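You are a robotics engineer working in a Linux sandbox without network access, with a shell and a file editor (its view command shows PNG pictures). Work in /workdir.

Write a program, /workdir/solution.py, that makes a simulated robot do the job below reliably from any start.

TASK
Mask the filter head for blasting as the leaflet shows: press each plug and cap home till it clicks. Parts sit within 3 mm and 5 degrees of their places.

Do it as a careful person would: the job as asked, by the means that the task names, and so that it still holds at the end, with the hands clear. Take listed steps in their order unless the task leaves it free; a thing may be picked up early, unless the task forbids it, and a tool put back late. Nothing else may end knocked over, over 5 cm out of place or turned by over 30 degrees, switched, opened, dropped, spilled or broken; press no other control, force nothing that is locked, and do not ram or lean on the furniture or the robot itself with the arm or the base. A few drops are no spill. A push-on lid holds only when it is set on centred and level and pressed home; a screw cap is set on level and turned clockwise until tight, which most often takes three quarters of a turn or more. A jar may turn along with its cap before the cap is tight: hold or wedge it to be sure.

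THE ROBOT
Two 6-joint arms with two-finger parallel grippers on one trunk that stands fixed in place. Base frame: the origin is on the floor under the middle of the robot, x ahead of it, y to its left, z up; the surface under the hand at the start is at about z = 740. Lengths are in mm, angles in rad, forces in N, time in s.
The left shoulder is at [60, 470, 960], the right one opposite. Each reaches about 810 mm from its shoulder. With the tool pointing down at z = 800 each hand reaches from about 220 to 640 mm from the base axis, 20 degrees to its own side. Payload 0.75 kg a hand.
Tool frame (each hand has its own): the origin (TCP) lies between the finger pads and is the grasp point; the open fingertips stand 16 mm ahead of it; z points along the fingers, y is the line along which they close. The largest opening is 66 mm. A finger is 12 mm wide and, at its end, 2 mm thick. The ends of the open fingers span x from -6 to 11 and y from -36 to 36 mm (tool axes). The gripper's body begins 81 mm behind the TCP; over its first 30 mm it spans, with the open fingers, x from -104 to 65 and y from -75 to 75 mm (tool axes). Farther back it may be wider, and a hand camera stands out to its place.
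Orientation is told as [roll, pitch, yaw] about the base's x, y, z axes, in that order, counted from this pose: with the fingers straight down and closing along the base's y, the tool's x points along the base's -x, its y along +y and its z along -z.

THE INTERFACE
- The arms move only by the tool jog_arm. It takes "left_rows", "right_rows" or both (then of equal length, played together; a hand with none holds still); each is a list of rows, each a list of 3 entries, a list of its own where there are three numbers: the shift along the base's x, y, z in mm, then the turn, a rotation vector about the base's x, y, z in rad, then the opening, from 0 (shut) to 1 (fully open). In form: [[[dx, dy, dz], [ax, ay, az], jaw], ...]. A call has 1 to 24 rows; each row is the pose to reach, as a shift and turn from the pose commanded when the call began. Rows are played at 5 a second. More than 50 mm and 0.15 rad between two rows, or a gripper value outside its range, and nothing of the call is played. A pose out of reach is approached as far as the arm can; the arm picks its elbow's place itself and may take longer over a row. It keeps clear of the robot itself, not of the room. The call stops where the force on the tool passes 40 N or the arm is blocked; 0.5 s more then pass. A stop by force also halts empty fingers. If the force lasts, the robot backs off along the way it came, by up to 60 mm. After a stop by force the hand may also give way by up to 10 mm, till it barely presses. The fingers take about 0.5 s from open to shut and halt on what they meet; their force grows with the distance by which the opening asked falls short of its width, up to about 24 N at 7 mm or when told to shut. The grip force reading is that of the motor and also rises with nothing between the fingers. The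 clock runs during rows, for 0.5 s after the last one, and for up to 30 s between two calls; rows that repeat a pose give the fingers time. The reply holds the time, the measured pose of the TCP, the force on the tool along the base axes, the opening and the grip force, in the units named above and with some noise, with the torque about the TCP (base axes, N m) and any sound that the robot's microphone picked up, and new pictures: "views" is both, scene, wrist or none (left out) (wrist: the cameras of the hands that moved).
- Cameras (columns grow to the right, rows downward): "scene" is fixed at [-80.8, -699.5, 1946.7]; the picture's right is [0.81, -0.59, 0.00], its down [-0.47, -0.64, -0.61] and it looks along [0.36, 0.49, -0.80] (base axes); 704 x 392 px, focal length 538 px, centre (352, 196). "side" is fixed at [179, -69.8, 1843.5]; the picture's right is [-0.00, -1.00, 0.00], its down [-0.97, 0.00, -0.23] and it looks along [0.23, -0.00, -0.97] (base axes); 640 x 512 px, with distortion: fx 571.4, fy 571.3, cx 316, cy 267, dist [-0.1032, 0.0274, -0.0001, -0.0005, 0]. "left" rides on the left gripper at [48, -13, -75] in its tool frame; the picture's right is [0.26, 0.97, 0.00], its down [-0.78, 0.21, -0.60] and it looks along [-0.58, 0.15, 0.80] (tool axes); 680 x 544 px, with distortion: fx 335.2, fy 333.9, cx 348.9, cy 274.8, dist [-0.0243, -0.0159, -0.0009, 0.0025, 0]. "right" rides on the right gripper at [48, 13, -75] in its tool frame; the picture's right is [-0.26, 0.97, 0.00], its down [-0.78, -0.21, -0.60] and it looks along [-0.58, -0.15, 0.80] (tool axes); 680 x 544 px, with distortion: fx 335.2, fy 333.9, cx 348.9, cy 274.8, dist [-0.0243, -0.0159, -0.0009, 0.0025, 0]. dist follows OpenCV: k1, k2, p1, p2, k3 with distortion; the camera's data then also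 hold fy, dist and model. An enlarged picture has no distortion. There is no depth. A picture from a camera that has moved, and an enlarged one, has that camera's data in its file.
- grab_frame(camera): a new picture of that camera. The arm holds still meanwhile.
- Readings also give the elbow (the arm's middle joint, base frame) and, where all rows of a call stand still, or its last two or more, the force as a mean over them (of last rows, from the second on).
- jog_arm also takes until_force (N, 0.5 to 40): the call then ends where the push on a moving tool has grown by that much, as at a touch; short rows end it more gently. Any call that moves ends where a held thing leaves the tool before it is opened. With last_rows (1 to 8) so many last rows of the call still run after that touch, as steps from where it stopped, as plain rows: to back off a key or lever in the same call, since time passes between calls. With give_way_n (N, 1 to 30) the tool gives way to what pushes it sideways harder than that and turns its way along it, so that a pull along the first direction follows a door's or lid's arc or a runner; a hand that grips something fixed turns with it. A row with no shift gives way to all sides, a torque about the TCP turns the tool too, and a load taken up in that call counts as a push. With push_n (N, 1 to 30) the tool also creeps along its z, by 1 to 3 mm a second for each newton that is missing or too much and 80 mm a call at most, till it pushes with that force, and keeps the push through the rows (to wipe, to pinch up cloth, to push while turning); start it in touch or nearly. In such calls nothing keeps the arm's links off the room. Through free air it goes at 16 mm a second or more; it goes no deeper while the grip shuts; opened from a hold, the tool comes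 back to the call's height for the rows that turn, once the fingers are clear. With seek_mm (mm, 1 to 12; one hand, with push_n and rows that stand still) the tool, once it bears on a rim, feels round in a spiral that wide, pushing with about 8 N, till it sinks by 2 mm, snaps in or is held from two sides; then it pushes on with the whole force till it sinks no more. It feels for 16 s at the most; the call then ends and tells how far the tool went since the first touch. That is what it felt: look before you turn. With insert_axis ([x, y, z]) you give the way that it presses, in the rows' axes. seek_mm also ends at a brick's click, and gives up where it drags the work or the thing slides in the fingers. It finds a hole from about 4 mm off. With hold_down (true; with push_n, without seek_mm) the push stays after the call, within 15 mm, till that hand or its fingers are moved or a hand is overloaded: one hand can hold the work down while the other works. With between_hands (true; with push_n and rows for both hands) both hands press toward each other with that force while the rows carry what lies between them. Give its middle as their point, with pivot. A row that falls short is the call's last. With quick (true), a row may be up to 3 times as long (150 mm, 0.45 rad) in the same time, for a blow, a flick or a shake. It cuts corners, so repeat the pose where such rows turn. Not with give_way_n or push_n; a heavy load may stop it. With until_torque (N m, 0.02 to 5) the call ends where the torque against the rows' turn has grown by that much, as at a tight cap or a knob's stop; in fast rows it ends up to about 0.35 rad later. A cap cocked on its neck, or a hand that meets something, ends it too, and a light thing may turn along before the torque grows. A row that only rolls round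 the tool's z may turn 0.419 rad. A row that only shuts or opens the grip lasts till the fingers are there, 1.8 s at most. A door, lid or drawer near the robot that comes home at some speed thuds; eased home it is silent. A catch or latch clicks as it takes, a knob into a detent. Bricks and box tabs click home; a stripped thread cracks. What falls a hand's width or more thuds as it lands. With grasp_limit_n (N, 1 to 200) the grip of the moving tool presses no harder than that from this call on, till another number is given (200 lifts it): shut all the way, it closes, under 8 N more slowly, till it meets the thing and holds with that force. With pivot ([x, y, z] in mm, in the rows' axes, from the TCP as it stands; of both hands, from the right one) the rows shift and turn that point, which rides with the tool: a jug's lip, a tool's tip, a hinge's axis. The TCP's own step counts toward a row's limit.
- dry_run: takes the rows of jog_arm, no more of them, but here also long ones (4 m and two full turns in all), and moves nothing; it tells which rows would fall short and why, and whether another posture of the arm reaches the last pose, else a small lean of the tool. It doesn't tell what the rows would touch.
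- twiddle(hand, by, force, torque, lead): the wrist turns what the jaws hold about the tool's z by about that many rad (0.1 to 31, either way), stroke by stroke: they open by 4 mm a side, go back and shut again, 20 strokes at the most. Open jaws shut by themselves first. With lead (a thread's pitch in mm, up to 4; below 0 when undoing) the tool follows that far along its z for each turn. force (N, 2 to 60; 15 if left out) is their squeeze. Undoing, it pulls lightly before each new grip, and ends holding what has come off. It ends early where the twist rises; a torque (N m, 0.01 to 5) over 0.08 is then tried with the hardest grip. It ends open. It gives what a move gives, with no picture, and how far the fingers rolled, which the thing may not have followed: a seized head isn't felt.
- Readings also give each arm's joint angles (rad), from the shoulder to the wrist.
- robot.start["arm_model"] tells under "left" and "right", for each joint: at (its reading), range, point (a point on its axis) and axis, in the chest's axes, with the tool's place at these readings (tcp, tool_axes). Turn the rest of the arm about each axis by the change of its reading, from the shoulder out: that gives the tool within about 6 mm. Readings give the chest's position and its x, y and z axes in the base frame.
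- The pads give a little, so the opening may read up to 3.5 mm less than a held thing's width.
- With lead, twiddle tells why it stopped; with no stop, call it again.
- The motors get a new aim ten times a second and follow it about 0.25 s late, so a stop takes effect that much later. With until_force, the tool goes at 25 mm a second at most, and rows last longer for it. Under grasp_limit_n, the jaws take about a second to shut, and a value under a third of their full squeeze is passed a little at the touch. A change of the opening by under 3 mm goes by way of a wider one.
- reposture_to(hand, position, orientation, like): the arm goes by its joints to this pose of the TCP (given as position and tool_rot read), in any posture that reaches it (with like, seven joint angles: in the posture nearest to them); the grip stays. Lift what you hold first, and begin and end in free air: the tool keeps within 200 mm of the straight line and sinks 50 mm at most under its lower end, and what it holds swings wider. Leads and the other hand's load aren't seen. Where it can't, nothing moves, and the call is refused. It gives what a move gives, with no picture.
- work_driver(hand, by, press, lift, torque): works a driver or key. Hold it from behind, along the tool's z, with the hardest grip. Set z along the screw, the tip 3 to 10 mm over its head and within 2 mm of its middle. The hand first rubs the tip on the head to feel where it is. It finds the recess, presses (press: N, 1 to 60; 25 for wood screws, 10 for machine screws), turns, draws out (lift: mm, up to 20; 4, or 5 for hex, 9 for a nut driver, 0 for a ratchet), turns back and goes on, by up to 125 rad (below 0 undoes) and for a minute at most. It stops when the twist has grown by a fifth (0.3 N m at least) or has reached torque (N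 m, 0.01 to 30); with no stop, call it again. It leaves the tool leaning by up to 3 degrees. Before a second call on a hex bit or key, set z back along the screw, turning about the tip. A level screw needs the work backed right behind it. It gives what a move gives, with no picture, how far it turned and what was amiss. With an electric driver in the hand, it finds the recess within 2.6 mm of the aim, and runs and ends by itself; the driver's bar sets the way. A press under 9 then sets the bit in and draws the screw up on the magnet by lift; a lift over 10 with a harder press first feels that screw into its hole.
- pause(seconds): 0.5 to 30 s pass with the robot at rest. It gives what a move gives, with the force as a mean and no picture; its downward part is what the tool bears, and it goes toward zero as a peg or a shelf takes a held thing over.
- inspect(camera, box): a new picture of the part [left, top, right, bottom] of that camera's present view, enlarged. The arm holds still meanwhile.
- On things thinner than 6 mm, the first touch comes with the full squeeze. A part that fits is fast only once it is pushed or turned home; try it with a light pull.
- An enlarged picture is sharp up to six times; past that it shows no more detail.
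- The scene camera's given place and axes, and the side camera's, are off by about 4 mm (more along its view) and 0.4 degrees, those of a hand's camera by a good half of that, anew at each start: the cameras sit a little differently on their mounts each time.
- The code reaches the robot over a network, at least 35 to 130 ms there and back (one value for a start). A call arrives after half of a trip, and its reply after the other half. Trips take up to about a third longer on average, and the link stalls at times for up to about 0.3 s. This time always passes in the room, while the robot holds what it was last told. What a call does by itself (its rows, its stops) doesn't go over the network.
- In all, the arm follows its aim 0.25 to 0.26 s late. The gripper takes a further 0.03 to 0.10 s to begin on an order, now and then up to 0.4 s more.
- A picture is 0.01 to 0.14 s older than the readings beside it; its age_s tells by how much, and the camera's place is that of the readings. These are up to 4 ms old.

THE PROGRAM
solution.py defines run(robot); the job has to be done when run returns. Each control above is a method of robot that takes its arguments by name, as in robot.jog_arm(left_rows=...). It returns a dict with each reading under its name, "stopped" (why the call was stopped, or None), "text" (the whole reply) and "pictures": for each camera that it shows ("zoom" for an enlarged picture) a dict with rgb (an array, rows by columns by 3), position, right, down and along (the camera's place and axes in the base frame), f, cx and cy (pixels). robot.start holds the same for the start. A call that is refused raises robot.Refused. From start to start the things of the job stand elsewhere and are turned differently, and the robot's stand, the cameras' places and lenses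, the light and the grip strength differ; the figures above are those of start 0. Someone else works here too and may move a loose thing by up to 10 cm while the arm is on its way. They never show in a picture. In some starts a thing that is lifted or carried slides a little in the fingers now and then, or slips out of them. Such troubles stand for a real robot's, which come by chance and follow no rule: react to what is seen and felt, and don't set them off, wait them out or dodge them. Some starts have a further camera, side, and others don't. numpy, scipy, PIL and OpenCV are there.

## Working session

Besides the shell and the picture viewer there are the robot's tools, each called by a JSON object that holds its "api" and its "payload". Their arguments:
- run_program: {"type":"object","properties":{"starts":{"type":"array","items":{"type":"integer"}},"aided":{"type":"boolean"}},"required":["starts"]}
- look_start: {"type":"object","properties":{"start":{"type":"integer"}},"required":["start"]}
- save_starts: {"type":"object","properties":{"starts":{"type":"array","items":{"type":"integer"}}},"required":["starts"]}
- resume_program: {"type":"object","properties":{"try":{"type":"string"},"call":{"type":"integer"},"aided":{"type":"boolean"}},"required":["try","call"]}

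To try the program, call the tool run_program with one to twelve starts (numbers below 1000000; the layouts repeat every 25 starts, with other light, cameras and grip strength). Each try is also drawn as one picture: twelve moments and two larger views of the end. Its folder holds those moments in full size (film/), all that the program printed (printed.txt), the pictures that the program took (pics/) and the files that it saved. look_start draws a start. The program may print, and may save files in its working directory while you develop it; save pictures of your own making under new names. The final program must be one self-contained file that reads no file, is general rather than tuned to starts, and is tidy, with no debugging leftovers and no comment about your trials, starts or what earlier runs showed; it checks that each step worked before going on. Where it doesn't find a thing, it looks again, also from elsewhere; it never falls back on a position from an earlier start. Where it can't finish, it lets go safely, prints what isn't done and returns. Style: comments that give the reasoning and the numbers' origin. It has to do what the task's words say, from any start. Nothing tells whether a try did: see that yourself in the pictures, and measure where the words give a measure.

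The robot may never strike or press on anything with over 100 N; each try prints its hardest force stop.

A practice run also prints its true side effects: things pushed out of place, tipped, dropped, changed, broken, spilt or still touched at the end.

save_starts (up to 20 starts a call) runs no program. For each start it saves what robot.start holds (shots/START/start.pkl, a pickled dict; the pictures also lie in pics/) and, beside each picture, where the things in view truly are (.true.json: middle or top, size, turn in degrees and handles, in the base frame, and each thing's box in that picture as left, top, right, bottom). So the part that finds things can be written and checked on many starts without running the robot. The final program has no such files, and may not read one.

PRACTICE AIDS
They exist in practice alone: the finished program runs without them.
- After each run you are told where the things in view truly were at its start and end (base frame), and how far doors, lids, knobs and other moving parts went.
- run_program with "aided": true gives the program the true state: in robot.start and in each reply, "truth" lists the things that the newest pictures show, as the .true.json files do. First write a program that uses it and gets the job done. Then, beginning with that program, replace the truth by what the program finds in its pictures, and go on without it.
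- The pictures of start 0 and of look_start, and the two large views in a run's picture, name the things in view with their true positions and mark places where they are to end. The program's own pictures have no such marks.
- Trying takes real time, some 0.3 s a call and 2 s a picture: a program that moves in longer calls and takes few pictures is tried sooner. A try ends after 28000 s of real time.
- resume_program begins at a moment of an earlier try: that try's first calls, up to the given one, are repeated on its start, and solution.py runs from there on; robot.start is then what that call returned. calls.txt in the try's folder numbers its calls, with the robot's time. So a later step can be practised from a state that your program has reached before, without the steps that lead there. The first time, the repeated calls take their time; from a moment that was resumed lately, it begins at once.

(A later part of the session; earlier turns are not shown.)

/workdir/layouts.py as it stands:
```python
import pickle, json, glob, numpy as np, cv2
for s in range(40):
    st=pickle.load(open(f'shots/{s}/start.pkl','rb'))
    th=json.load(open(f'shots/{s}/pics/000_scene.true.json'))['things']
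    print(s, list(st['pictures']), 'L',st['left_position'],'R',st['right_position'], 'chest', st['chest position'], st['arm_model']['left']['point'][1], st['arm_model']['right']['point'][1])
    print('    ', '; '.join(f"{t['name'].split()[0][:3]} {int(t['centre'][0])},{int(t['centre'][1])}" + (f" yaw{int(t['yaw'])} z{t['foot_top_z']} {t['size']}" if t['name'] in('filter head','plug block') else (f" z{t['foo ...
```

View /workdir/v/side0.png

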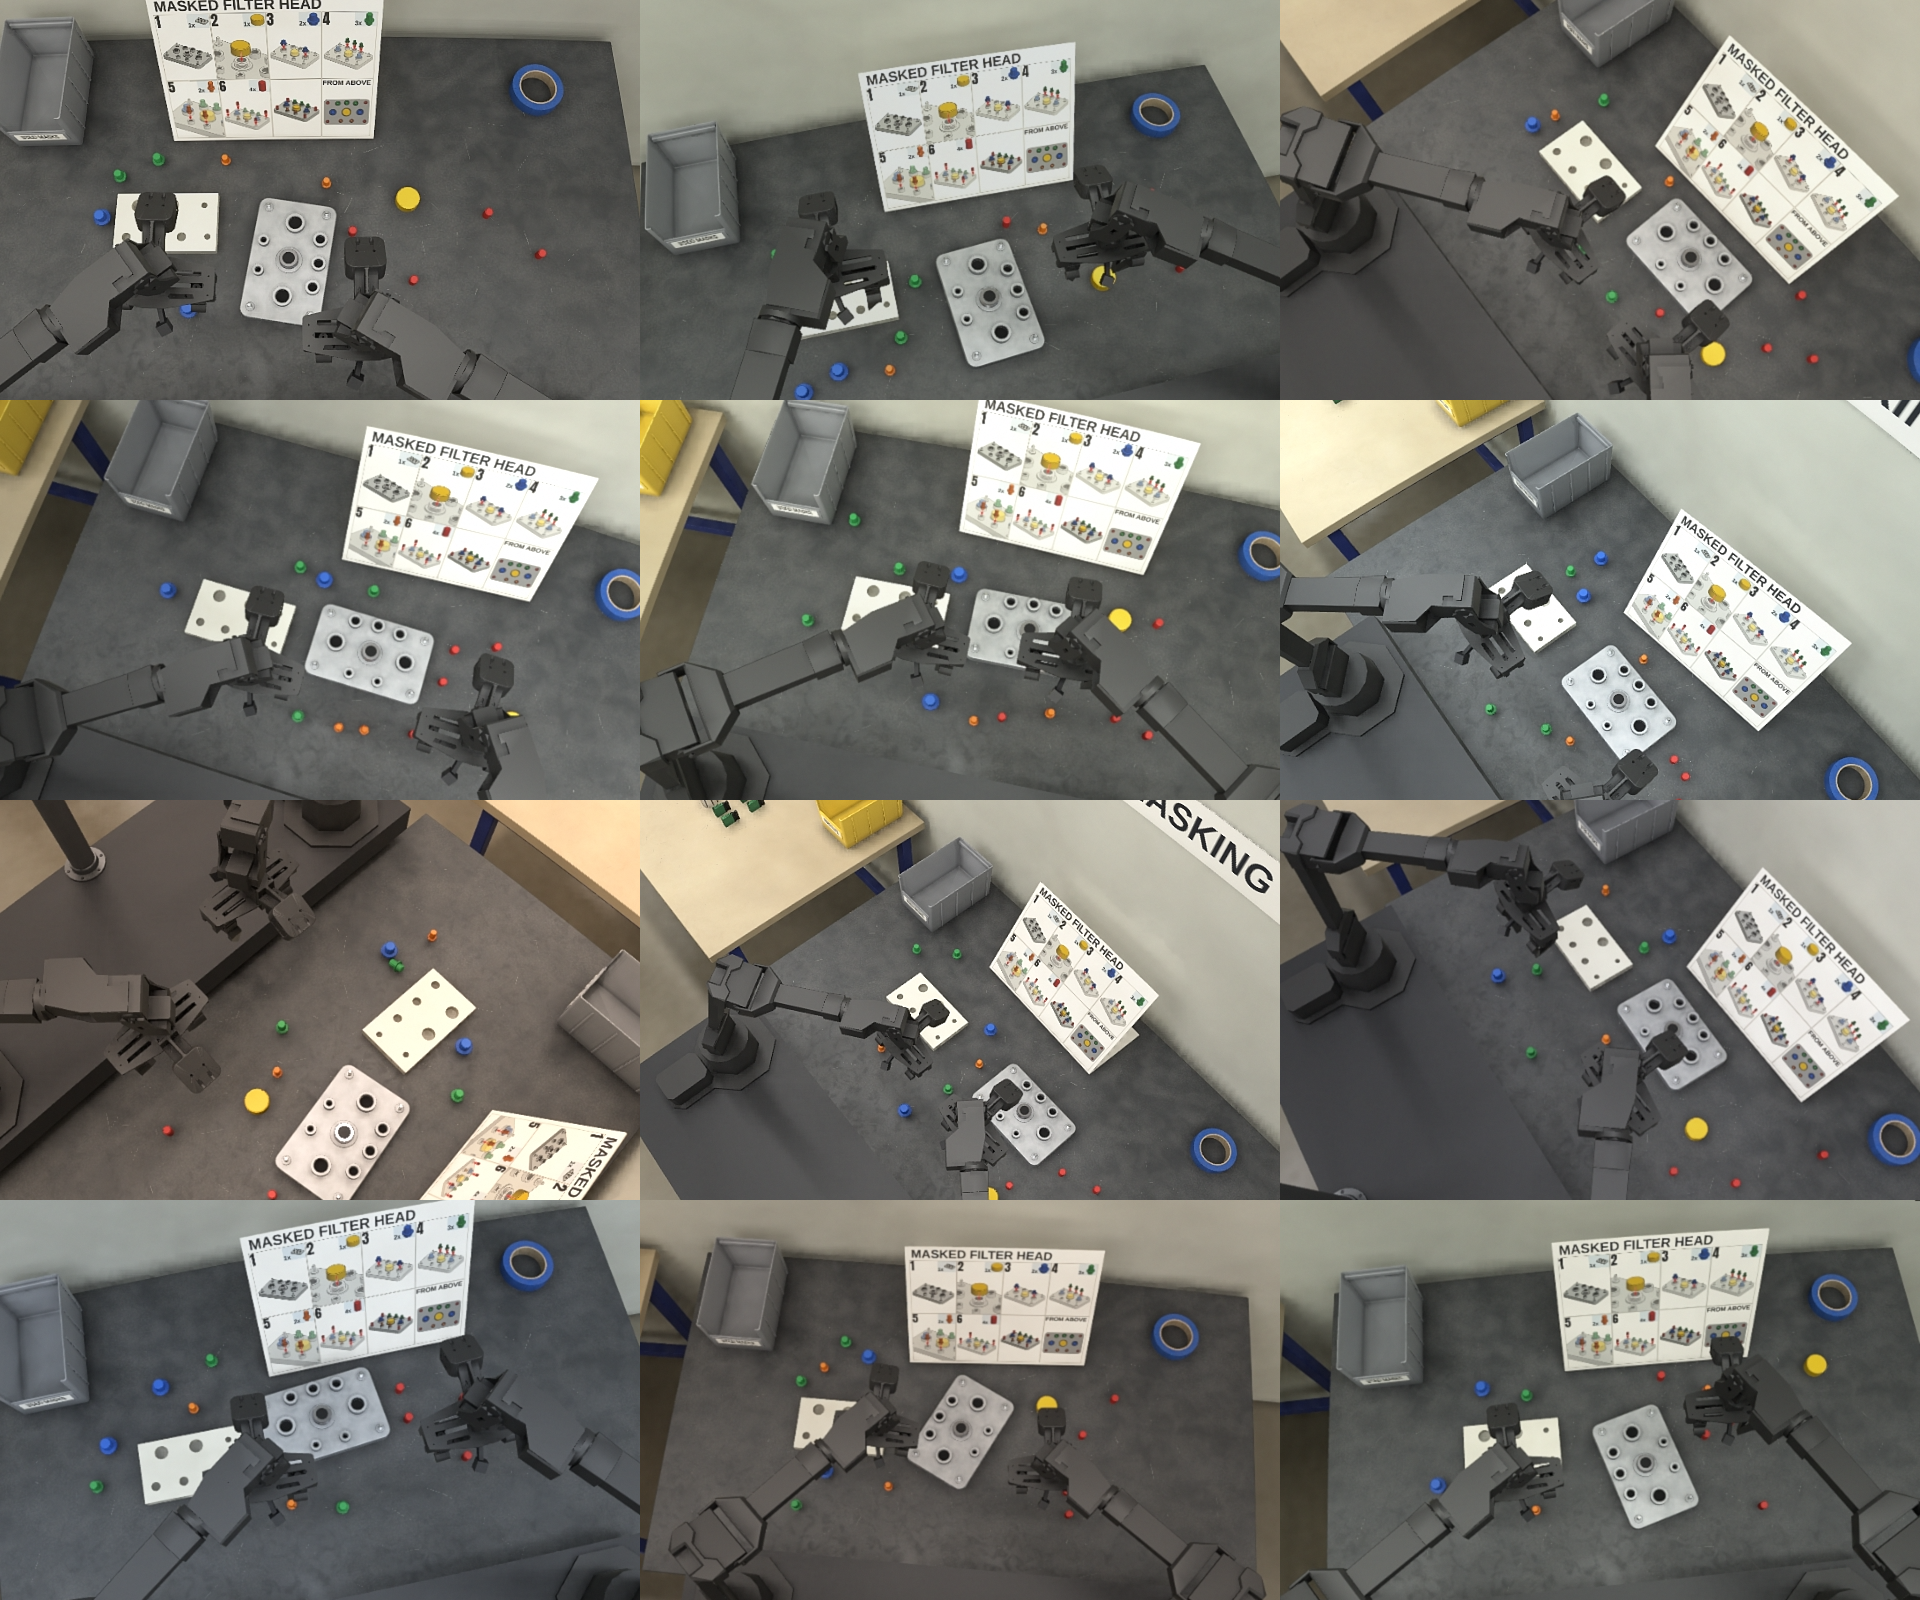

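```bash
cd /workdir; cat > solution.py <<'E'
import numpy as np, cv2
def run(robot):
    r=robot.inspect(camera='side',box=[140,0,390,145]); print(r['text']); print({k:(v if k!='rgb' else v.shape) for k,v in r['pictures']['zoom'].items()})
    r=robot.inspect(camera='left',box=[335,85,405,155]); print({k:(v if k!='rgb' else v.shape) for k,v in r['pictures']['zoom'].items()})
    r=robot.inspect(camera='left',box=[260,290,440,360]); print({k:(v if k!='rgb' else v.shape) for k,v in r['pictures']['zoom'].items()})
    r=robot.inspect(camera='scene',box=[330,160,480,260]); print({k:(v if k!='rgb' else v.shape) for k,v in r['pictures']['zoom'].items()})
    r=robot.inspect(camera='side',box=[220,190,360,335]); print({k:(v if k!='rgb' else v.shape) for k,v in r['pictures']['zoom'].items()})
    rows=[[[0,-10*i,-20*i],[0,0,0],1] for i in range(1,11)]
    rr=[[[0,-20*i,0],[0,0,0],1] for i in range(1,11)]
    r=robot.jog_arm(left_rows=rows,right_rows=rr,views='both'); print(r['text'])
    print(list(r['pictures']))
    print(r.get('truth'))
    rows=[[[0,0,0],[0,0,0],0] for i in range(1,3)]
    r=robot.jog_arm(left_rows=rows,views='wrist'); print(r['text'])
    print([k for k in r])
    print([a for a in dir(robot) if not a.startswith('_')])
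E
```

```text
(no output)
```

{"api": "run_program", "payload": {"starts": [0], "aided": true}}

```text
start 0: the program ran to its end; ended at 4 s after 7 calls; force stops 0; side effects: none; picture: runs/003_start0/film.png
truly, at the start (base frame, mm): filter head middle [455.0, -17.0, 761.0], turned 171.0 degrees; yellow spigot cap middle [586.0, -255.0, 750.0], turned 173.0 degrees; blue masking plug middle [548.0, 365.0, 756.0], turned 63.0 degrees; blue masking plug middle [360.0, 178.0, 756.0], turned -175.0 degrees; green masking plug middle [377.0, 285.0, 756.0], turned -27.0 degrees; green masking plug middle [637.0, 336.0, 756.0], turned -76.0 degrees; green masking plug middle [673.0, 257.0, 756.0], turned 12.0 degrees; orange masking plug middle [619.0, -91.0, 756.0], turned -23.0 degrees; orange masking plug middle [670.0, 116.0, 756.0], turned 106.0 degrees; red stud cap middle [517.0, -142.0, 752.0], turned 88.0 degrees; red stud cap middle [470.0, -519.0, 752.0], turned 52.0 degrees; red stud cap middle [555.0, -418.0, 752.0], turned -112.0 degrees; red stud cap middle [417.0, -260.0, 752.0], turned -158.0 degrees; plug block middle [536.0, 232.0, 749.0], turned -90.0 degrees
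truly, at the end (base frame, mm): filter head middle [455.0, -17.0, 761.0], turned 171.0 degrees; yellow spigot cap middle [586.0, -255.0, 750.0], turned 173.0 degrees; blue masking plug middle [548.0, 365.0, 756.0], turned 63.0 degrees; blue masking plug middle [360.0, 178.0, 756.0], turned -175.0 degrees; green masking plug middle [377.0, 285.0, 756.0], turned -27.0 degrees; green masking plug middle [637.0, 336.0, 756.0], turned -76.0 degrees; green masking plug middle [673.0, 257.0, 756.0], turned 12.0 degrees; orange masking plug middle [619.0, -91.0, 756.0], turned -23.0 degrees; orange masking plug middle [670.0, 116.0, 756.0], turned 106.0 degrees; red stud cap middle [517.0, -142.0, 752.0], turned 88.0 degrees; red stud cap middle [470.0, -519.0, 752.0], turned 52.0 degrees; red stud cap middle [555.0, -418.0, 752.0], turned -112.0 degrees; red stud cap middle [417.0, -260.0, 752.0], turned -158.0 degrees; plug block middle [536.0, 232.0, 749.0], turned -90.0 degrees
 {'name': 'green masking plug', 'centre': [673.0, 257.0, 756.0], 'size': [25.0, 25.0, 32.0], 'yaw': 12.0, 'tilt': 0, 'foot_top_z': [740.0, 772.0]}, {'name': 'orange masking plug', 'centre': [619.0, -91.0, 756.0], 'size': [19.0, 19.0, 32.0], 'yaw': -23.0, 'tilt': 0, 'foot_top_z': [740.0, 772.0]}, {'name': 'orange masking plug', 'centre': [670.0, 116.0, 756.0], 'size': [19.0, 19.0, 32.0], 'yaw': 106.0, 'tilt': 0, 'foot_top_z': [740.0, 772.0]}, {'name': 'red stud cap', 'centre': [517.0, -142.0, 752.0], 'size': [16.0, 16.0, 24.0], 'yaw': 88.0, 'tilt': 0, 'foot_top_z': [740.0, 764.0]}, {'name': 'red stud cap', 'centre': [470.0, -519.0, 752.0], 'size': [16.0, 16.0, 24.0], 'yaw': 52.0, 'tilt': 0, 'foot_top_z': [740.0, 764.0]}, {'name': 'red stud cap', 'centre': [555.0, -418.0, 752.0], 'size': [16.0, 16.0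, 24.0], 'yaw': -112.0, 'tilt': 0, 'foot_top_z': [740.0, 764.0]}, {'name': 'red stud cap', 'centre': [417.0, -260.0, 752.0], 'size': [16.0, 16.0, 24.0], 'yaw': -158.0, 'tilt': 0, 'foot_top_z': [740.0, 764.0]}, {'name': 'plug block', 'centre': [536.0, 232.0, 749.0], 'size': [207.0, 122.0, 18.0], 'yaw': -90.0, 'tilt': 0, 'foot_top_z': [740.0, 758.0]}]
t: 4.2
left_position: [325.3, 42.6, 851.7]
left_tool_rot: [0.015, 0.01, 0.0]
left_ft_force: [-0.4, 1.4, 1.4]
left_mean force: [-2.49, 4.85, 0.88]
left_wrist_torque: [0.05, 0.08, -0.08]
left_gripper_width: 0.1
left_gripper_force: 16.9
left_joint angles: [1.014, 0.649, 0.0, 1.304, 0.002, 1.21, 1.012]
left_elbow: [182.0, 279.0, 1163.0]
right_position: [260.2, -326.4, 1079.5]
right_tool_rot: [-0.013, 0.012, 0.005]
right_ft_force: [3.5, 4.1, 3.4]
right_mean force: [4.07, 4.33, 2.9]
right_wrist_torque: [0.06, -0.04, -0.1]
right_gripper_width: 66.3
right_gripper_force: 0.0
right_joint angles: [0.625, -0.358, 0.0, 1.871, -0.002, 1.648, 0.618]
right_elbow: [19.7, -497.9, 1259.9]
left joints allow a turn about the tool's z of: [4.014, -1.92]
chest position: [-0.0, -0.2, 960.0]
chest axes: [[1.0, 0.0, 0.0], [0.0, 1.0, 0.0], [0.0, 0.0, 1.0]]
['stopped', 'text', 't', 'left_position', 'left_tool_rot', 'left_ft_force', 'left_mean force', 'left_wrist_torque', 'left_gripper_width', 'left_gripper_force', 'left_joint angles', 'left_elbow', 'right_position', 'right_tool_rot', 'right_ft_force', 'right_mean force', 'right_wrist_torque', 'right_gripper_width', 'right_gripper_force', 'right_joint angles', 'right_elbow', "left joints allow a turn about the tool's z of", 'chest position', 'chest axes', 'truth', 'pictures']
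['Refused', 'start']
```

```bash
cd /workdir; ls runs/003_start0 runs/003_start0/*/; cat runs/003_start0/calls.txt | cut -c1-200; cut -c1-400 runs/003_start0/printed.txt | head -50
```

```text
runs/003_start0:
calls.txt
film
film.png
pics
printed.txt
solution.py

runs/003_start0/film/:
00_0s.png
01_0s.png
02_0s.png
03_3s.png
04_3s.png
05_3s.png
06_3s.png
07_3s.png
08_3s.png
09_4s.png
10_4s.png
11_4s.png

runs/003_start0/pics/:
000_left.json
000_left.png
000_right.json
000_right.png
000_scene.json
000_scene.png
000_side.json
000_side.png
001_zoom.json
001_zoom.png
002_zoom.json
002_zoom.png
003_zoom.json
003_zoom.png
004_zoom.json
004_zoom.png
005_zoom.json
005_zoom.png
006_left.json
006_left.png
006_right.json
006_right.png
006_scene.json
006_scene.png
007_left.json
007_left.png
1 0.1 s inspect
2 0.1 s inspect
3 0.2 s inspect
4 0.2 s inspect
5 0.3 s inspect
6 2.8 s jog_arm
7 4.2 s jog_arm
2.49 times; it has an f, cx and cy of its own
{'position': array([ 179. ,  -69.8, 1843.5]), 'right': array([-0.0041, -1.    ,  0.    ]), 'down': array([-0.9724,  0.004 , -0.2333]), 'along': array([ 0.2333, -0.001 , -0.9724]), 'f': 1420.8, 'cx': 451.3, 'cy': 704.1, 'age_s': 0.029, 'rgb': (512, 640, 3)}
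{'position': array([ 279. ,  123.4, 1127.8]), 'right': array([-0.254 ,  0.967 ,  0.0194]), 'down': array([0.7848, 0.1944, 0.5884]), 'along': array([ 0.5652,  0.1647, -0.8083]), 'f': 2552.0, 'cx': 180.1, 'cy': 1463.4, 'age_s': 0.042, 'rgb': (545, 680, 3)}
{'position': array([ 279. ,  123.4, 1127.8]), 'right': array([-0.254 ,  0.9671,  0.0194]), 'down': array([0.7848, 0.1944, 0.5884]), 'along': array([ 0.5652,  0.1647, -0.8083]), 'f': 1260.3, 'cx': 336.6, 'cy': 82.0, 'age_s': 0.026, 'rgb': (545, 680, 3)}
{'position': array([ -80.8, -699.5, 1946.7]), 'right': array([ 0.8071, -0.5904,  0.    ]), 'down': array([-0.4699, -0.6424, -0.6054]), 'along': array([ 0.3575,  0.4886, -0.7959]), 'f': 2110.9, 'cx': 144.2, 'cy': 141.1, 'age_s': 0.051, 'rgb': (392, 704, 3)}
{'position': array([ 179. ,  -69.8, 1843.5]), 'right': array([-0.0041, -1.    ,  0.    ]), 'down': array([-0.9724,  0.004 , -0.2333]), 'along': array([ 0.2333, -0.001 , -0.9724]), 'f': 2008.1, 'cx': 411.8, 'cy': 271.7, 'age_s': 0.053, 'rgb': (512, 640, 3)}
t: 2.8
left_position: [324.3, 44.7, 851.6]
left_tool_rot: [0.019, 0.012, -0.002]
left_ft_force: [-4.1, 8.2, -0.5]
left_wrist_torque: [0.1, 0.0, -0.08]
left_gripper_width: 66.1
left_gripper_force: 0.2
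left_joint angles: [1.014, 0.642, 0.0, 1.316, 0.002, 1.206, 1.011]
left_elbow: [180.3, 276.1, 1162.4]
right_position: [260.5, -326.1, 1079.8]
right_tool_rot: [-0.013, 0.012, 0.004]
right_ft_force: [2.8, 3.5, 3.3]
right_wrist_torque: [0.1, -0.07, -0.11]
right_gripper_width: 66.3
right_gripper_force: 0.0
right_joint angles: [0.625, -0.358, 0.0, 1.869, -0.002, 1.648, 0.62]
right_elbow: [19.7, -497.9, 1259.9]
left joints allow a turn about the tool's z of: [4.014, -1.92]
right joints allow a turn about the tool's z of: [2.443, -3.665]
chest position: [-0.0, -0.2, 960.0]
chest axes: [[1.0, 0.0, 0.0], [0.0, 1.0, 0.0], [0.0, 0.0, 1.0]]
['scene', 'right', 'left']
[{'name': 'filter head', 'centre': [455.0, -17.0, 761.0], 'size': [244.0, 156.0, 43.0], 'yaw': 171.0, 'tilt': 0, 'foot_top_z': [740.0, 783.0]}, {'name': 'yellow spigot cap', 'centre': [586.0, -255.0, 750.0], 'size': [47.0, 47.0, 21.0], 'yaw': 173.0, 'tilt': 0, 'foot_top_z': [740.0, 761.0]}, {'name': 'blue masking plug', 'centre': [548.0, 365.0, 756.0], 'size': [35.0, 35.0, 32.0], 'yaw': 63.0, 'til
t: 4.2
left_position: [325.3, 42.6, 851.7]
left_tool_rot: [0.015, 0.01, 0.0]
left_ft_force: [-0.4, 1.4, 1.4]
left_mean force: [-2.49, 4.85, 0.88]
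left_wrist_torque: [0.05, 0.08, -0.08]
left_gripper_width: 0.1
left_gripper_force: 16.9
left_joint angles: [1.014, 0.649, 0.0, 1.304, 0.002, 1.21, 1.012]
left_elbow: [182.0, 279.0, 1163.0]
right_position: [260.2, -326.4, 1079.5]
right_tool_rot: [-0.013, 0.012, 0.005]
right_ft_force: [3.5, 4.1, 3.4]
right_mean force: [4.07, 4.33, 2.9]
right_wrist_torque: [0.06, -0.04, -0.1]
right_gripper_width: 66.3
right_gripper_force: 0.0
right_joint angles: [0.625, -0.358, 0.0, 1.871, -0.002, 1.648, 0.618]
right_elbow: [19.7, -497.9, 1259.9]
left joints allow a turn about the tool's z of: [4.014, -1.92]
chest position: [-0.0, -0.2, 960.0]
```

```bash
cd /workdir; cat > mont.py <<'E'
import sys, cv2, numpy as np
def mont(files,out,cols=3,w=640,h=512):
    ims=[]
    for f in files:
        im=cv2.imread(f) if isinstance(f,str) else f
        s=min(w/im.shape[1],h/im.shape[0]); im=cv2.resize(im,None,fx=s,fy=s,interpolation=cv2.INTER_AREA if s<1 else cv2.INTER_CUBIC)[:h,:w]
        c=np.zeros((h,w,3),np.uint8); c[:im.shape[0],:im.shape[1]]=im
        if isinstance(f,str): cv2.putText(c,f.split('/')[-1],(3,14),0,0.45,(0,255,255),1)
        ims.append(c)
    while len(ims)%cols: ims.append(np.zeros((h,w,3),np.uint8))
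    cv2.imwrite(out,np.vstack([np.hstack(ims[i:i+cols]) for i in range(0,len(ims),cols)]))
if __name__=='__main__':
    w=int(sys.argv[3]); mont(sys.argv[4:],sys.argv[1],int(sys.argv[2]),w,int(w*.8))
E
cd runs/003_start0/pics; python3 /workdir/mont.py /workdir/v/m.png 3 560 001_zoom.png 002_zoom.png 003_zoom.png 005_zoom.png 006_left.png 007_left.png
```

```text
(no output)
```

View /workdir/v/m.png

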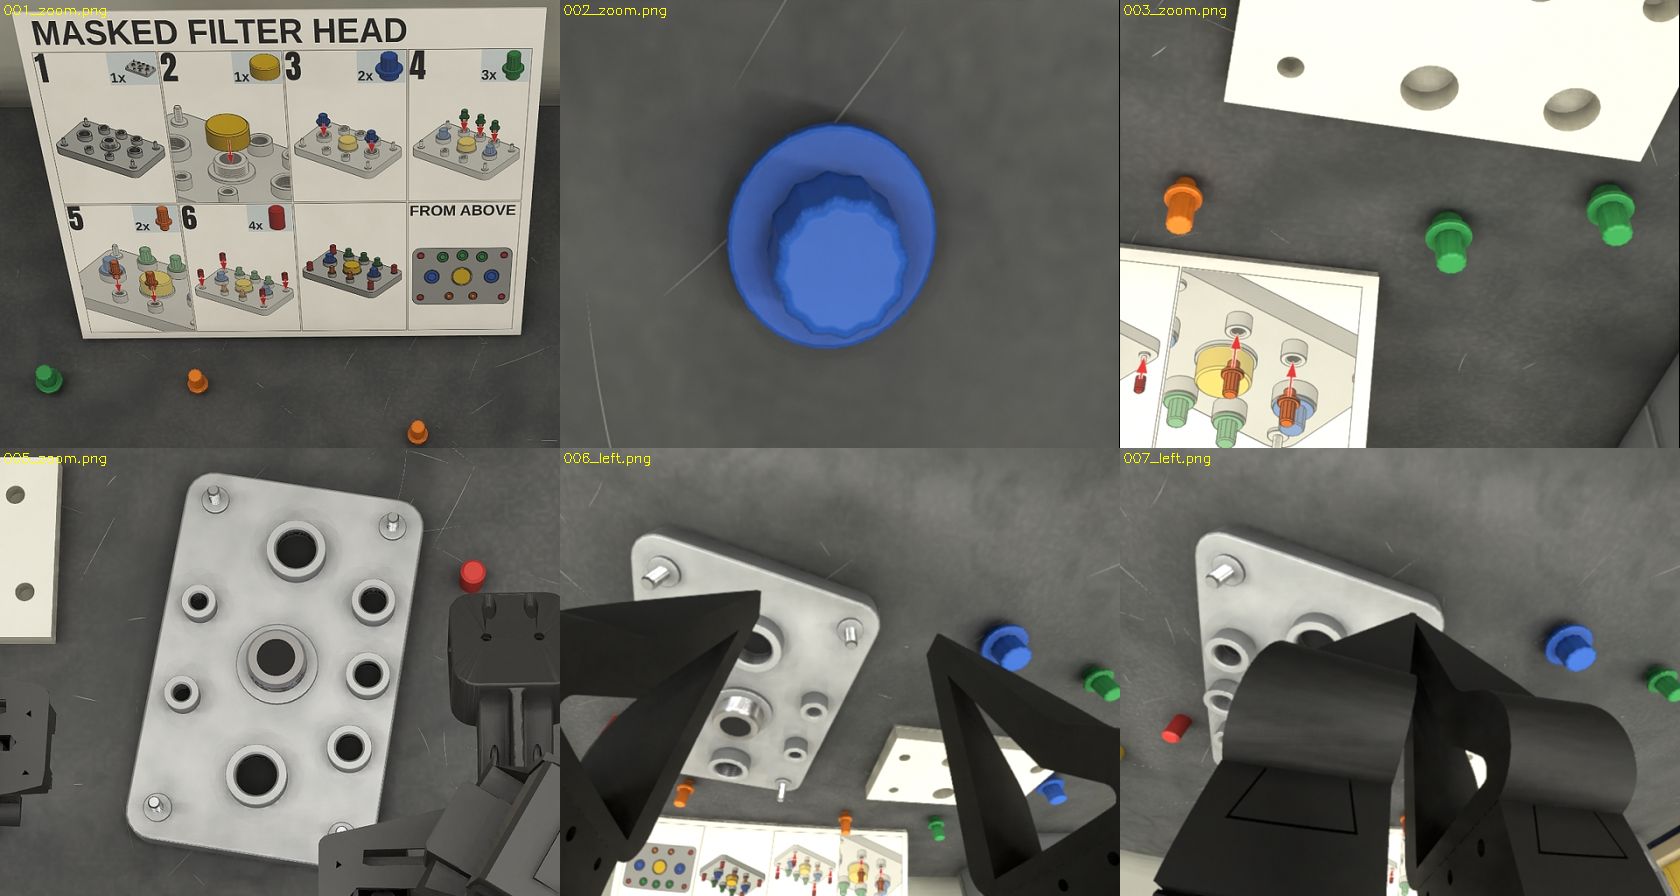

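{"api": "save_starts", "payload": {"starts": [100,251,502,1003,2504,5005,10006,25007,50008,100009,250010,500011,999912,777713,123414,40,41,42,43,44]}}

```text
shots/100: start.pkl, pics/000_scene.true.json, pics/000_right.true.json, pics/000_left.true.json, pics/000_side.true.json
shots/251: start.pkl, pics/000_scene.true.json, pics/000_right.true.json, pics/000_left.true.json, pics/000_side.true.json
shots/502: start.pkl, pics/000_scene.true.json, pics/000_right.true.json, pics/000_left.true.json, pics/000_side.true.json
shots/1003: start.pkl, pics/000_scene.true.json, pics/000_right.true.json, pics/000_left.true.json, pics/000_side.true.json
shots/2504: start.pkl, pics/000_scene.true.json, pics/000_right.true.json, pics/000_left.true.json, pics/000_side.true.json
shots/5005: start.pkl, pics/000_scene.true.json, pics/000_right.true.json, pics/000_left.true.json, pics/000_side.true.json
shots/10006: start.pkl, pics/000_scene.true.json, pics/000_right.true.json, pics/000_left.true.json, pics/000_side.true.json
shots/25007: start.pkl, pics/000_scene.true.json, pics/000_right.true.json, pics/000_left.true.json, pics/000_side.true.json
shots/50008: start.pkl, pics/000_scene.true.json, pics/000_right.true.json, pics/000_left.true.json, pics/000_side.true.json
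shots/100009: start.pkl, pics/000_scene.true.json, pics/000_right.true.json, pics/000_left.true.json, pics/000_side.true.json
shots/250010: start.pkl, pics/000_scene.true.json, pics/000_right.true.json, pics/000_left.true.json, pics/000_side.true.json
shots/500011: start.pkl, pics/000_scene.true.json, pics/000_right.true.json, pics/000_left.true.json, pics/000_side.true.json
shots/999912: start.pkl, pics/000_scene.true.json, pics/000_right.true.json, pics/000_left.true.json, pics/000_side.true.json
shots/777713: start.pkl, pics/000_scene.true.json, pics/000_right.true.json, pics/000_left.true.json, pics/000_side.true.json
shots/123414: start.pkl, pics/000_scene.true.json, pics/000_right.true.json, pics/000_left.true.json, pics/000_side.true.json
shots/40: start.pkl, pics/000_scene.true.json, pics/000_right.true.json, pics/000_left.true.json, pics/000_side.true.json
shots/41: start.pkl, pics/000_scene.true.json, pics/000_right.true.json, pics/000_left.true.json, pics/000_side.true.json
shots/42: start.pkl, pics/000_scene.true.json, pics/000_right.true.json, pics/000_left.true.json, pics/000_side.true.json
shots/43: start.pkl, pics/000_scene.true.json, pics/000_right.true.json, pics/000_left.true.json, pics/000_side.true.json
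shots/44: start.pkl, pics/000_scene.true.json, pics/000_right.true.json, pics/000_left.true.json, pics/000_side.true.json
```

```bash
cd /workdir; cat > cams.py <<'E'
import pickle, json, glob, numpy as np, cv2, os
from scipy.spatial.transform import Rotation as Ro
np.set_printoptions(precision=2,suppress=True,linewidth=200)
D=np.diag([-1.,1,-1])
L=sorted(int(x) for x in os.listdir('shots'))
for s in L[:8]+L[25:28]+L[-12:]:
    st=pickle.load(open(f'shots/{s}/start.pkl','rb'))
    o=f'{s} '
    for h in ['left']:
        R=Ro.from_euler('xyz',st[h+'_tool_rot']).as_matrix()@D
        c=st['pictures'][h]
        o+=f"{np.round(R.T@(c['position']-st[h+'_position']))} al{R.T@c['along']} f{c['f']} {c['rgb'].shape[:2]}|"
    for k in ['scene','side']:
        if k in st['pictures']:
            c=st['pictures'][k]; o+=f" {np.round(c['position'])} f{c['f']} {c['rgb'].shape[:2]} {'dist' in c}"
    print(o)
print([s for s in L if 'side' not in pickle.load(open(f'shots/{s}/start.pkl','rb'))['pictures']])
for s in L:
    for f in glob.glob(f'shots/{s}/pics/*.true.json'):
        for t in json.load(open(f))['things']:
            if t['name'].split()[0] not in('filter','yellow','blue','green','orange','red','plug') and s<25 and 'scene' in f: print(s,t)
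E
python3 cams.py
```

```text
0 [ 48. -13. -75.] al[-0.58  0.15  0.8 ] f335.2 (544, 680)| [ -81. -700. 1947.] f538.5 (392, 704) False [ 179.  -70. 1844.] f571.4 (512, 640) True
1 [ 48. -12. -75.] al[-0.58  0.15  0.8 ] f335.2 (544, 680)| [-189. -578. 1893.] f538.5 (392, 704) False [  46.  252. 1810.] f570.0 (512, 640) True
2 [ 48. -12. -75.] al[-0.58  0.15  0.8 ] f335.2 (544, 680)| [ 757. -527. 1573.] f370.1 (392, 704) False [ 235. -106. 1850.] f541.0 (512, 640) True
3 [ 48. -13. -75.] al[-0.58  0.15  0.8 ] f335.2 (544, 680)| [  241. -1044.  1691.] f538.5 (392, 704) False [ 259. -106. 1796.] f513.0 (512, 640) True
4 [ 47. -13. -75.] al[-0.58  0.16  0.8 ] f335.2 (544, 680)| [ 809. -686. 1871.] f501.8 (392, 704) False [ 115.   25. 1809.] f530.0 (512, 640) True
5 [ 47. -13. -75.] al[-0.58  0.15  0.8 ] f335.2 (544, 680)| [ 124.  828. 1417.] f538.5 (392, 704) False [ 281.  -85. 1802.] f479.9 (512, 640) True
6 [ 48. -13. -76.] al[-0.58  0.15  0.8 ] f335.2 (544, 680)| [ 220. -740. 1886.] f538.5 (392, 704) False [ 682. -190. 1775.] f549.0 (512, 640) True
7 [ 48. -12. -76.] al[-0.58  0.15  0.8 ] f335.2 (544, 680)| [  78. -931. 1086.] f538.5 (392, 704) False [  94. -355. 2186.] f589.2 (512, 640) True
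25 [ 48. -12. -75.] al[-0.58  0.15  0.8 ] f335.2 (544, 680)| [ -99. -714. 1928.] f538.5 (392, 704) False [ 763.   37. 1800.] f575.7 (512, 640) True
26 [ 47. -12. -75.] al[-0.57  0.15  0.8 ] f335.2 (544, 680)| [ 185.    8. 1857.] f510.6 (392, 704) False [  48. 1188. 1561.] f636.7 (512, 640) True
27 [ 47. -12. -75.] al[-0.58  0.15  0.8 ] f335.2 (544, 680)| [ -41.  772. 1400.] f538.5 (392, 704) False [ 425.  -58. 1870.] f514.0 (512, 640) True
1003 [ 48. -12. -75.] al[-0.58  0.15  0.8 ] f335.2 (544, 680)| [ 123. -760. 1406.] f497.1 (392, 704) False [  21. -269. 2074.] f636.7 (512, 640) True
2504 [ 48. -13. -75.] al[-0.58  0.15  0.8 ] f335.2 (544, 680)| [ 170.  888. 1242.] f538.5 (392, 704) False [  90.  265. 2145.] f636.7 (512, 640) True
5005 [ 48. -12. -76.] al[-0.58  0.15  0.8 ] f335.2 (544, 680)| [ 352. -462. 1622.] f411.9 (392, 704) False [ 144.  215. 1790.] f534.7 (512, 640) True
10006 [ 47. -12. -75.] al[-0.58  0.15  0.8 ] f335.2 (544, 680)| [ 740. -473. 1600.] f458.9 (392, 704) False [  72.   79. 1786.] f523.2 (512, 640) True
25007 [ 48. -12. -75.] al[-0.58  0.15  0.8 ] f335.2 (544, 680)| [  32. -861. 1268.] f477.0 (392, 704) False [ 161. -178. 1874.] f461.4 (512, 640) True
50008 [ 48. -13. -75.] al[-0.58  0.15  0.8 ] f335.2 (544, 680)| [ 149. -761. 2024.] f538.5 (392, 704) False [ 103.  147. 1870.] f450.2 (512, 640) True
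100009 [ 48. -12. -75.] al[-0.58  0.15  0.8 ] f335.2 (544, 680)| [ 783. -414. 1675.] f465.5 (392, 704) False [  24.  397. 1675.] f579.6 (512, 640) True
123414 [ 48. -13. -75.] al[-0.58  0.15  0.8 ] f335.2 (544, 680)| [ 763. -566. 1622.] f399.3 (392, 704) False [ 238.   38. 1844.] f563.3 (512, 640) True
250010 [ 47. -12. -75.] al[-0.58  0.15  0.8 ] f335.2 (544, 680)| [ 201. -990. 1627.] f538.5 (392, 704) False [ -51. -192. 2106.] f612.6 (512, 640) True
500011 [ 47. -13. -76.] al[-0.58  0.15  0.8 ] f335.2 (544, 680)| [ 760.  557. 1549.] f498.6 (392, 704) False [ 158.  115. 1865.] f554.8 (512, 640) True
777713 [ 48. -13. -75.] al[-0.58  0.15  0.8 ] f335.2 (544, 680)| [ 213. -813. 1423.] f518.2 (392, 704) False [ 668.  104. 1837.] f536.1 (512, 640) True
999912 [ 48. -12. -75.] al[-0.58  0.15  0.8 ] f335.2 (544, 680)| [ 283. -805. 1062.] f538.5 (392, 704) False [ 106.  126. 1761.] f492.3 (512, 640) True
[]
9 {'name': 'leaflet', 'centre': [742.0, -156.0, 873.0], 'size': [420.0, 193.0, 265.0], 'yaw': -89.0, 'tilt': 0, 'foot_top_z': [740.0, 1005.0], 'box': [355, 174, 511, 389]}
11 {'name': 'leaflet', 'centre': [755.0, -208.0, 873.0], 'size': [420.0, 193.0, 265.0], 'yaw': -90.0, 'tilt': 0, 'foot_top_z': [740.0, 1005.0], 'box': [389, 60, 539, 237]}
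15 {'name': 'leaflet', 'centre': [789.0, 200.0, 873.0], 'size': [420.0, 193.0, 265.0], 'yaw': -86.0, 'tilt': 0, 'foot_top_z': [740.0, 1005.0], 'box': [112, 1, 326, 225]}
20 {'name': 'leaflet', 'centre': [761.0, 8.0, 873.0], 'size': [420.0, 193.0, 265.0], 'yaw': -94.0, 'tilt': 0, 'foot_top_z': [740.0, 1005.0], 'box': [7, 156, 234, 392]}
```

```bash
cd /workdir
cat > base0.py <<'E'
import numpy as np, cv2, pickle
from scipy.spatial.transform import Rotation as Ro
np.set_printoptions(precision=2,suppress=True,linewidth=200)
DOWN=np.diag([-1.,1,-1])
def rot(v): return cv2.Rodrigues(np.asarray(v,float))[0]
def rvec(R): return Ro.from_matrix(R).as_rotvec()
def Rz(a): return rot([0,0,a])
def Ry(a): return rot([0,a,0])
SH={'left':np.array([60,470,960.]),'right':np.array([60,-470,960.])}
SG={'left':-1,'right':1}
def fk(h,q):
    A=Rz(q[0]); w=SH[h]+A@(Ry(q[1])@[59.55,0,300]+Ry(q[1]+q[2])@[0,0,300])
    R=A@Ry(q[1]+q[2])@Rz(q[3])@Ry(q[4])@Rz(q[5])
    return w+200*R[:,2],R
def ik(h,p,R):
    w=p-200*R[:,2]-SH[h]; a=np.arctan2(w[1],w[0]); r=np.hypot(w[0],w[1]); d=np.hypot(r,w[2])
    L1=np.hypot(59.55,300); off=np.arctan2(59.55,300)
    c=(d*d-L1*L1-300**2)/(2*L1*300)
    e=np.arccos(np.clip(c,-1,1)); s=np.arctan2(r,w[2])-np.arctan2(300*np.sin(e),L1+300*np.cos(e))
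    M=(Rz(a)@Ry(s+e)).T@R
    return np.array([a,s-off,e+off,np.arctan2(M[1,2],M[0,2]),np.arccos(M[2,2]),np.arctan2(M[2,1],-M[2,0])])
def qread(h,r):
    j=r[h+'_joint angles']; s=SG[h]
    return np.array([s*j[0],j[1],j[3],s*j[4],j[5],s*j[6]])
def pose(h,r): return np.array(r[h+'_position']),Ro.from_euler('xyz',r[h+'_tool_rot']).as_matrix()@DOWN
def lean(az,th): return Rz(az)@Ry(-th)@DOWN
class Arm:
    def __init__(s,robot,h):
        s.robot=robot; s.h=h; s.p,s.R=pose(h,robot.start); s.jaw=1.; s.r=robot.start
    def go(s,p,R=None,jaw=None,hold=0,step=30,**kw):
        R=s.R if R is None else R; p=np.asarray(p,float)
        if jaw is not None: s.jaw=jaw
        d=p-s.p; w=rvec(R@s.R.T); n=int(max(1,np.ceil(np.linalg.norm(d)/step),np.ceil(np.linalg.norm(w)/.12)))
        if n+hold>24:
            s.go(s.p+d/2,rot(w/2)@s.R,step=step); return s.go(p,R,jaw,hold,step,**kw)
        rows=[[(d*min(1,i/n)).tolist(),(w*min(1,i/n)).tolist(),s.jaw] for i in range(1,n+1+hold)]
        s.r=s.robot.jog_arm(**{s.h+'_rows':rows},**kw); s.p,s.R=p,R
        return s.r
    def show(s,tag=''):
        p,R=pose(s.h,s.r)
        print(tag,'t',s.r['t'],'err',p-s.p,np.degrees(rvec(R@s.R.T)),'dq mrad',np.round(1000*(ik(s.h,p,R)-ik(s.h,s.p,s.R)),1),'F',s.r[s.h+'_ft_force'],s.r['stopped'])
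E
cat base0.py > solution.py; cat >> solution.py <<'E'
def run(robot):
    R=Arm(robot,'right'); L=Arm(robot,'left')
    for h in SH:
        p,M=fk(h,qread(h,robot.start)); p2,M2=pose(h,robot.start); print(p-p2,rvec(M@M2.T))
    L.go([300,450,1050]); L.show()
    R.go([300,-450,1050]); R.show()
    out={}
    for i,b in enumerate([[235,190,342,276],[235,250,342,336]]):
        out['side%d'%i]=robot.inspect(camera='side',box=b)['pictures']['zoom']
    out['scene']=robot.inspect(camera='scene',box=[300,165,440,245])['pictures']['zoom']
    az=np.radians(48)
    P=np.array([440,-30,830.])
    R.go(P+[0,0,100],lean(az,np.radians(25))); R.show()
    R.go(P); R.show()
    for i in range(3):
        R.go(P,hold=3); R.show('hold')
    R.r=robot.pause(seconds=3); R.show('pause')
    for d in [[1,0,0],[1,0,0],[1,0,0],[-1,0,0],[-1,0,0],[-1,0,0],[-3,0,0],[-3,0,0],[0,3,0],[0,3,0],[0,-3,0],[0,-3,0],[0,0,3],[0,0,3],[0,0,3],[0,0,-3],[0,0,-3],[0,0,-3],[0,0,20],[0,0,-20]]:
        p0=pose('right',R.r)[0]
        R.go(R.p+d); R.show(str(d)+' moved '+str(pose('right',R.r)[0]-p0))
    k=0
    for (p,a,th) in [([440,-30,830],48,25),([440,-30,900],48,25),([440,-30,900],48,0),([440,-30,860],0,10),([440,-30,860],90,20),([440,-30,860],48,40),([480,0,820],48,40)]:
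        r=R.go(p,lean(np.radians(a),np.radians(th)),views='wrist',hold=2); R.show()
        out['w%d'%k]=r['pictures']['right']; out['r%d'%k]={a:b for a,b in r.items() if a!='pictures'}; k+=1
    pickle.dump(out,open('out.pkl','wb'))
E
```

```text
(no output)
```

{"api": "run_program", "payload": {"starts": [0], "aided": true}}

```text
start 0: the program ran to its end; ended at 48 s after 38 calls; force stops 0; side effects: none; picture: runs/005_start0/film.png
truly, at the start (base frame, mm): filter head middle [455.0, -17.0, 761.0], turned 171.0 degrees; yellow spigot cap middle [586.0, -255.0, 750.0], turned 173.0 degrees; blue masking plug middle [548.0, 365.0, 756.0], turned 63.0 degrees; blue masking plug middle [360.0, 178.0, 756.0], turned -175.0 degrees; green masking plug middle [377.0, 285.0, 756.0], turned -27.0 degrees; green masking plug middle [637.0, 336.0, 756.0], turned -76.0 degrees; green masking plug middle [673.0, 257.0, 756.0], turned 12.0 degrees; orange masking plug middle [619.0, -91.0, 756.0], turned -23.0 degrees; orange masking plug middle [670.0, 116.0, 756.0], turned 106.0 degrees; red stud cap middle [517.0, -142.0, 752.0], turned 88.0 degrees; red stud cap middle [470.0, -519.0, 752.0], turned 52.0 degrees; red stud cap middle [555.0, -418.0, 752.0], turned -112.0 degrees; red stud cap middle [417.0, -260.0, 752.0], turned -158.0 degrees; plug block middle [536.0, 232.0, 749.0], turned -90.0 degrees
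truly, at the end (base frame, mm): filter head middle [455.0, -17.0, 761.0], turned 171.0 degrees; yellow spigot cap middle [586.0, -255.0, 750.0], turned 173.0 degrees; blue masking plug middle [548.0, 365.0, 756.0], turned 63.0 degrees; blue masking plug middle [360.0, 178.0, 756.0], turned -175.0 degrees; green masking plug middle [377.0, 285.0, 756.0], turned -27.0 degrees; green masking plug middle [637.0, 336.0, 756.0], turned -76.0 degrees; green masking plug middle [673.0, 257.0, 756.0], turned 12.0 degrees; orange masking plug middle [619.0, -91.0, 756.0], turned -23.0 degrees; orange masking plug middle [670.0, 116.0, 756.0], turned 106.0 degrees; red stud cap middle [517.0, -142.0, 752.0], turned 88.0 degrees; red stud cap middle [470.0, -519.0, 752.0], turned 52.0 degrees; red stud cap middle [555.0, -418.0, 752.0], turned -112.0 degrees; red stud cap middle [417.0, -260.0, 752.0], turned -158.0 degrees; plug block middle [536.0, 232.0, 749.0], turned -90.0 degrees; leaflet middle [818.0, 20.0, 873.0], turned -90.0 degrees
d [-0.9  2.8  2.2] t 25.6 err [-2.3 -7.5 -5.3] [-0.42  1.36  0.46] dq mrad [-12.5  -4.4  21.9  35.1   3.1 -41.4] F [-5.4, -8.7, 0.7] None
[0, -3, 0] moved [0.3 0.4 0.3] t 26.4 err [-2.  -4.1 -5. ] [-0.25  1.21  0.46] dq mrad [ -8.5   2.    9.8  32.3   4.8 -35.7] F [3.1, 2.3, -0.8] None
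[0, -3, 0] moved [-2.1 -1.9 -3.2] t 27.1 err [-4.1 -3.  -8.2] [-0.39  1.48  0.51] dq mrad [ -4.7   8.2   9.   33.5   4.5 -33.3] F [5.6, 6.4, -1.3] None
[0, 0, 3] moved [-0.3 -0.4 -0.3] t 27.9 err [ -4.4  -3.4 -11.5] [-0.48  1.55  0.51] dq mrad [ -4.8  13.2  11.7  33.4  -1.1 -33.2] F [4.2, 6.4, -2.4] None
[0, 0, 3] moved [-0.8 -1.  -0.7] t 28.6 err [ -5.2  -4.4 -15.2] [-0.86  1.9   0.5 ] dq mrad [ -4.9  19.3  11.5  33.5   1.9 -33.2] F [2.8, 4.7, -2.9] None
[0, 0, 3] moved [-0.3 -0.5  1.2] t 29.3 err [ -5.5  -4.9 -17. ] [-0.9   1.94  0.44] dq mrad [ -5.   20.9  15.1  32.7  -2.2 -31.5] F [4.4, 5.9, -3.5] None
[0, 0, -3] moved [0.1 0.1 0.2] t 30.1 err [ -5.4  -4.8 -13.8] [-0.9   1.86  0.42] dq mrad [ -4.6  15.6  13.2  30.9   4.  -29.8] F [3.3, 3.3, -2.4] None
[0, 0, -3] moved [1.  1.2 0.8] t 30.8 err [ -4.4  -3.6 -10. ] [-0.56  1.63  0.45] dq mrad [ -4.9  10.9   9.6  32.8   5.3 -31.8] F [4.5, 5.5, -1.9] None
[0, 0, -3] moved [0.6 0.6 0.4] t 31.5 err [-3.8 -3.  -6.6] [-0.32  1.48  0.53] dq mrad [ -5.6   5.6   8.2  35.7   7.  -35.9] F [3.3, 3.4, -0.5] None
[0, 0, 20] moved [-3.2 -4.2  7. ] t 32.3 err [ -7.   -7.2 -19.6] [-1.28  2.28  0.44] dq mrad [ -5.8  19.8  24.2  32.4  -1.2 -31.4] F [0.2, -0.4, -4.8] None
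[0, 0, -20] moved [4.5 5.6 2.5] t 33.0 err [-2.5 -1.6  2.9] [0.4  0.9  0.45] dq mrad [ -5.6 -11.6   9.2  35.4   7.2 -34.1] F [0.6, 1.8, 2.9] None
 t 34.1 err [-7.9 -3.9 -3.2] [-0.23  1.4   0.7 ] dq mrad [ -0.9 -11.3  27.6  33.8   2.7 -32.7] F [-7.5, -7.7, 0.1] None
 t 35.7 err [ -7.6  -4.1 -21.4] [-1.39  2.51  0.83] dq mrad [ -2.5  23.9  20.5  31.6   2.7 -30.5] F [-0.4, -0.8, -4.1] None
 t 37.5 err [-4.3 -0.3 -4. ] [-0.    1.38  0.81] dq mrad [ -1.   -1.3  16.1  18.1   1.1 -13.9] F [-2.2, -2.5, 0.2] None
 t 40.0 err [ -1.8  -5.2 -16.3] [-0.8   1.    0.38] dq mrad [ -5.3  10.9  32.9   5.5 -23.6 -10. ] F [10.0, 13.4, -1.2] None
 t 43.8 err [-6.4 -2.8 -3.9] [-0.68  2.    0.15] dq mrad [-1.2  3.6  4.7 14.4 26.5 -1.1] F [-9.3, -7.5, 1.0] None
 t 46.1 err [ -1.3  -5.4 -13.5] [-0.97  1.59  0.62] dq mrad [-12.   18.    5.8  84.5   6.5 -93.1] F [7.6, 7.6, -3.5] None
 t 47.6 err [-7.7 -3.9 -5.8] [-0.31  1.29  0.8 ] dq mrad [ -1.3  -8.2  30.   68.4  -2.2 -68.9] F [-7.8, -7.4, 2.1] None
```

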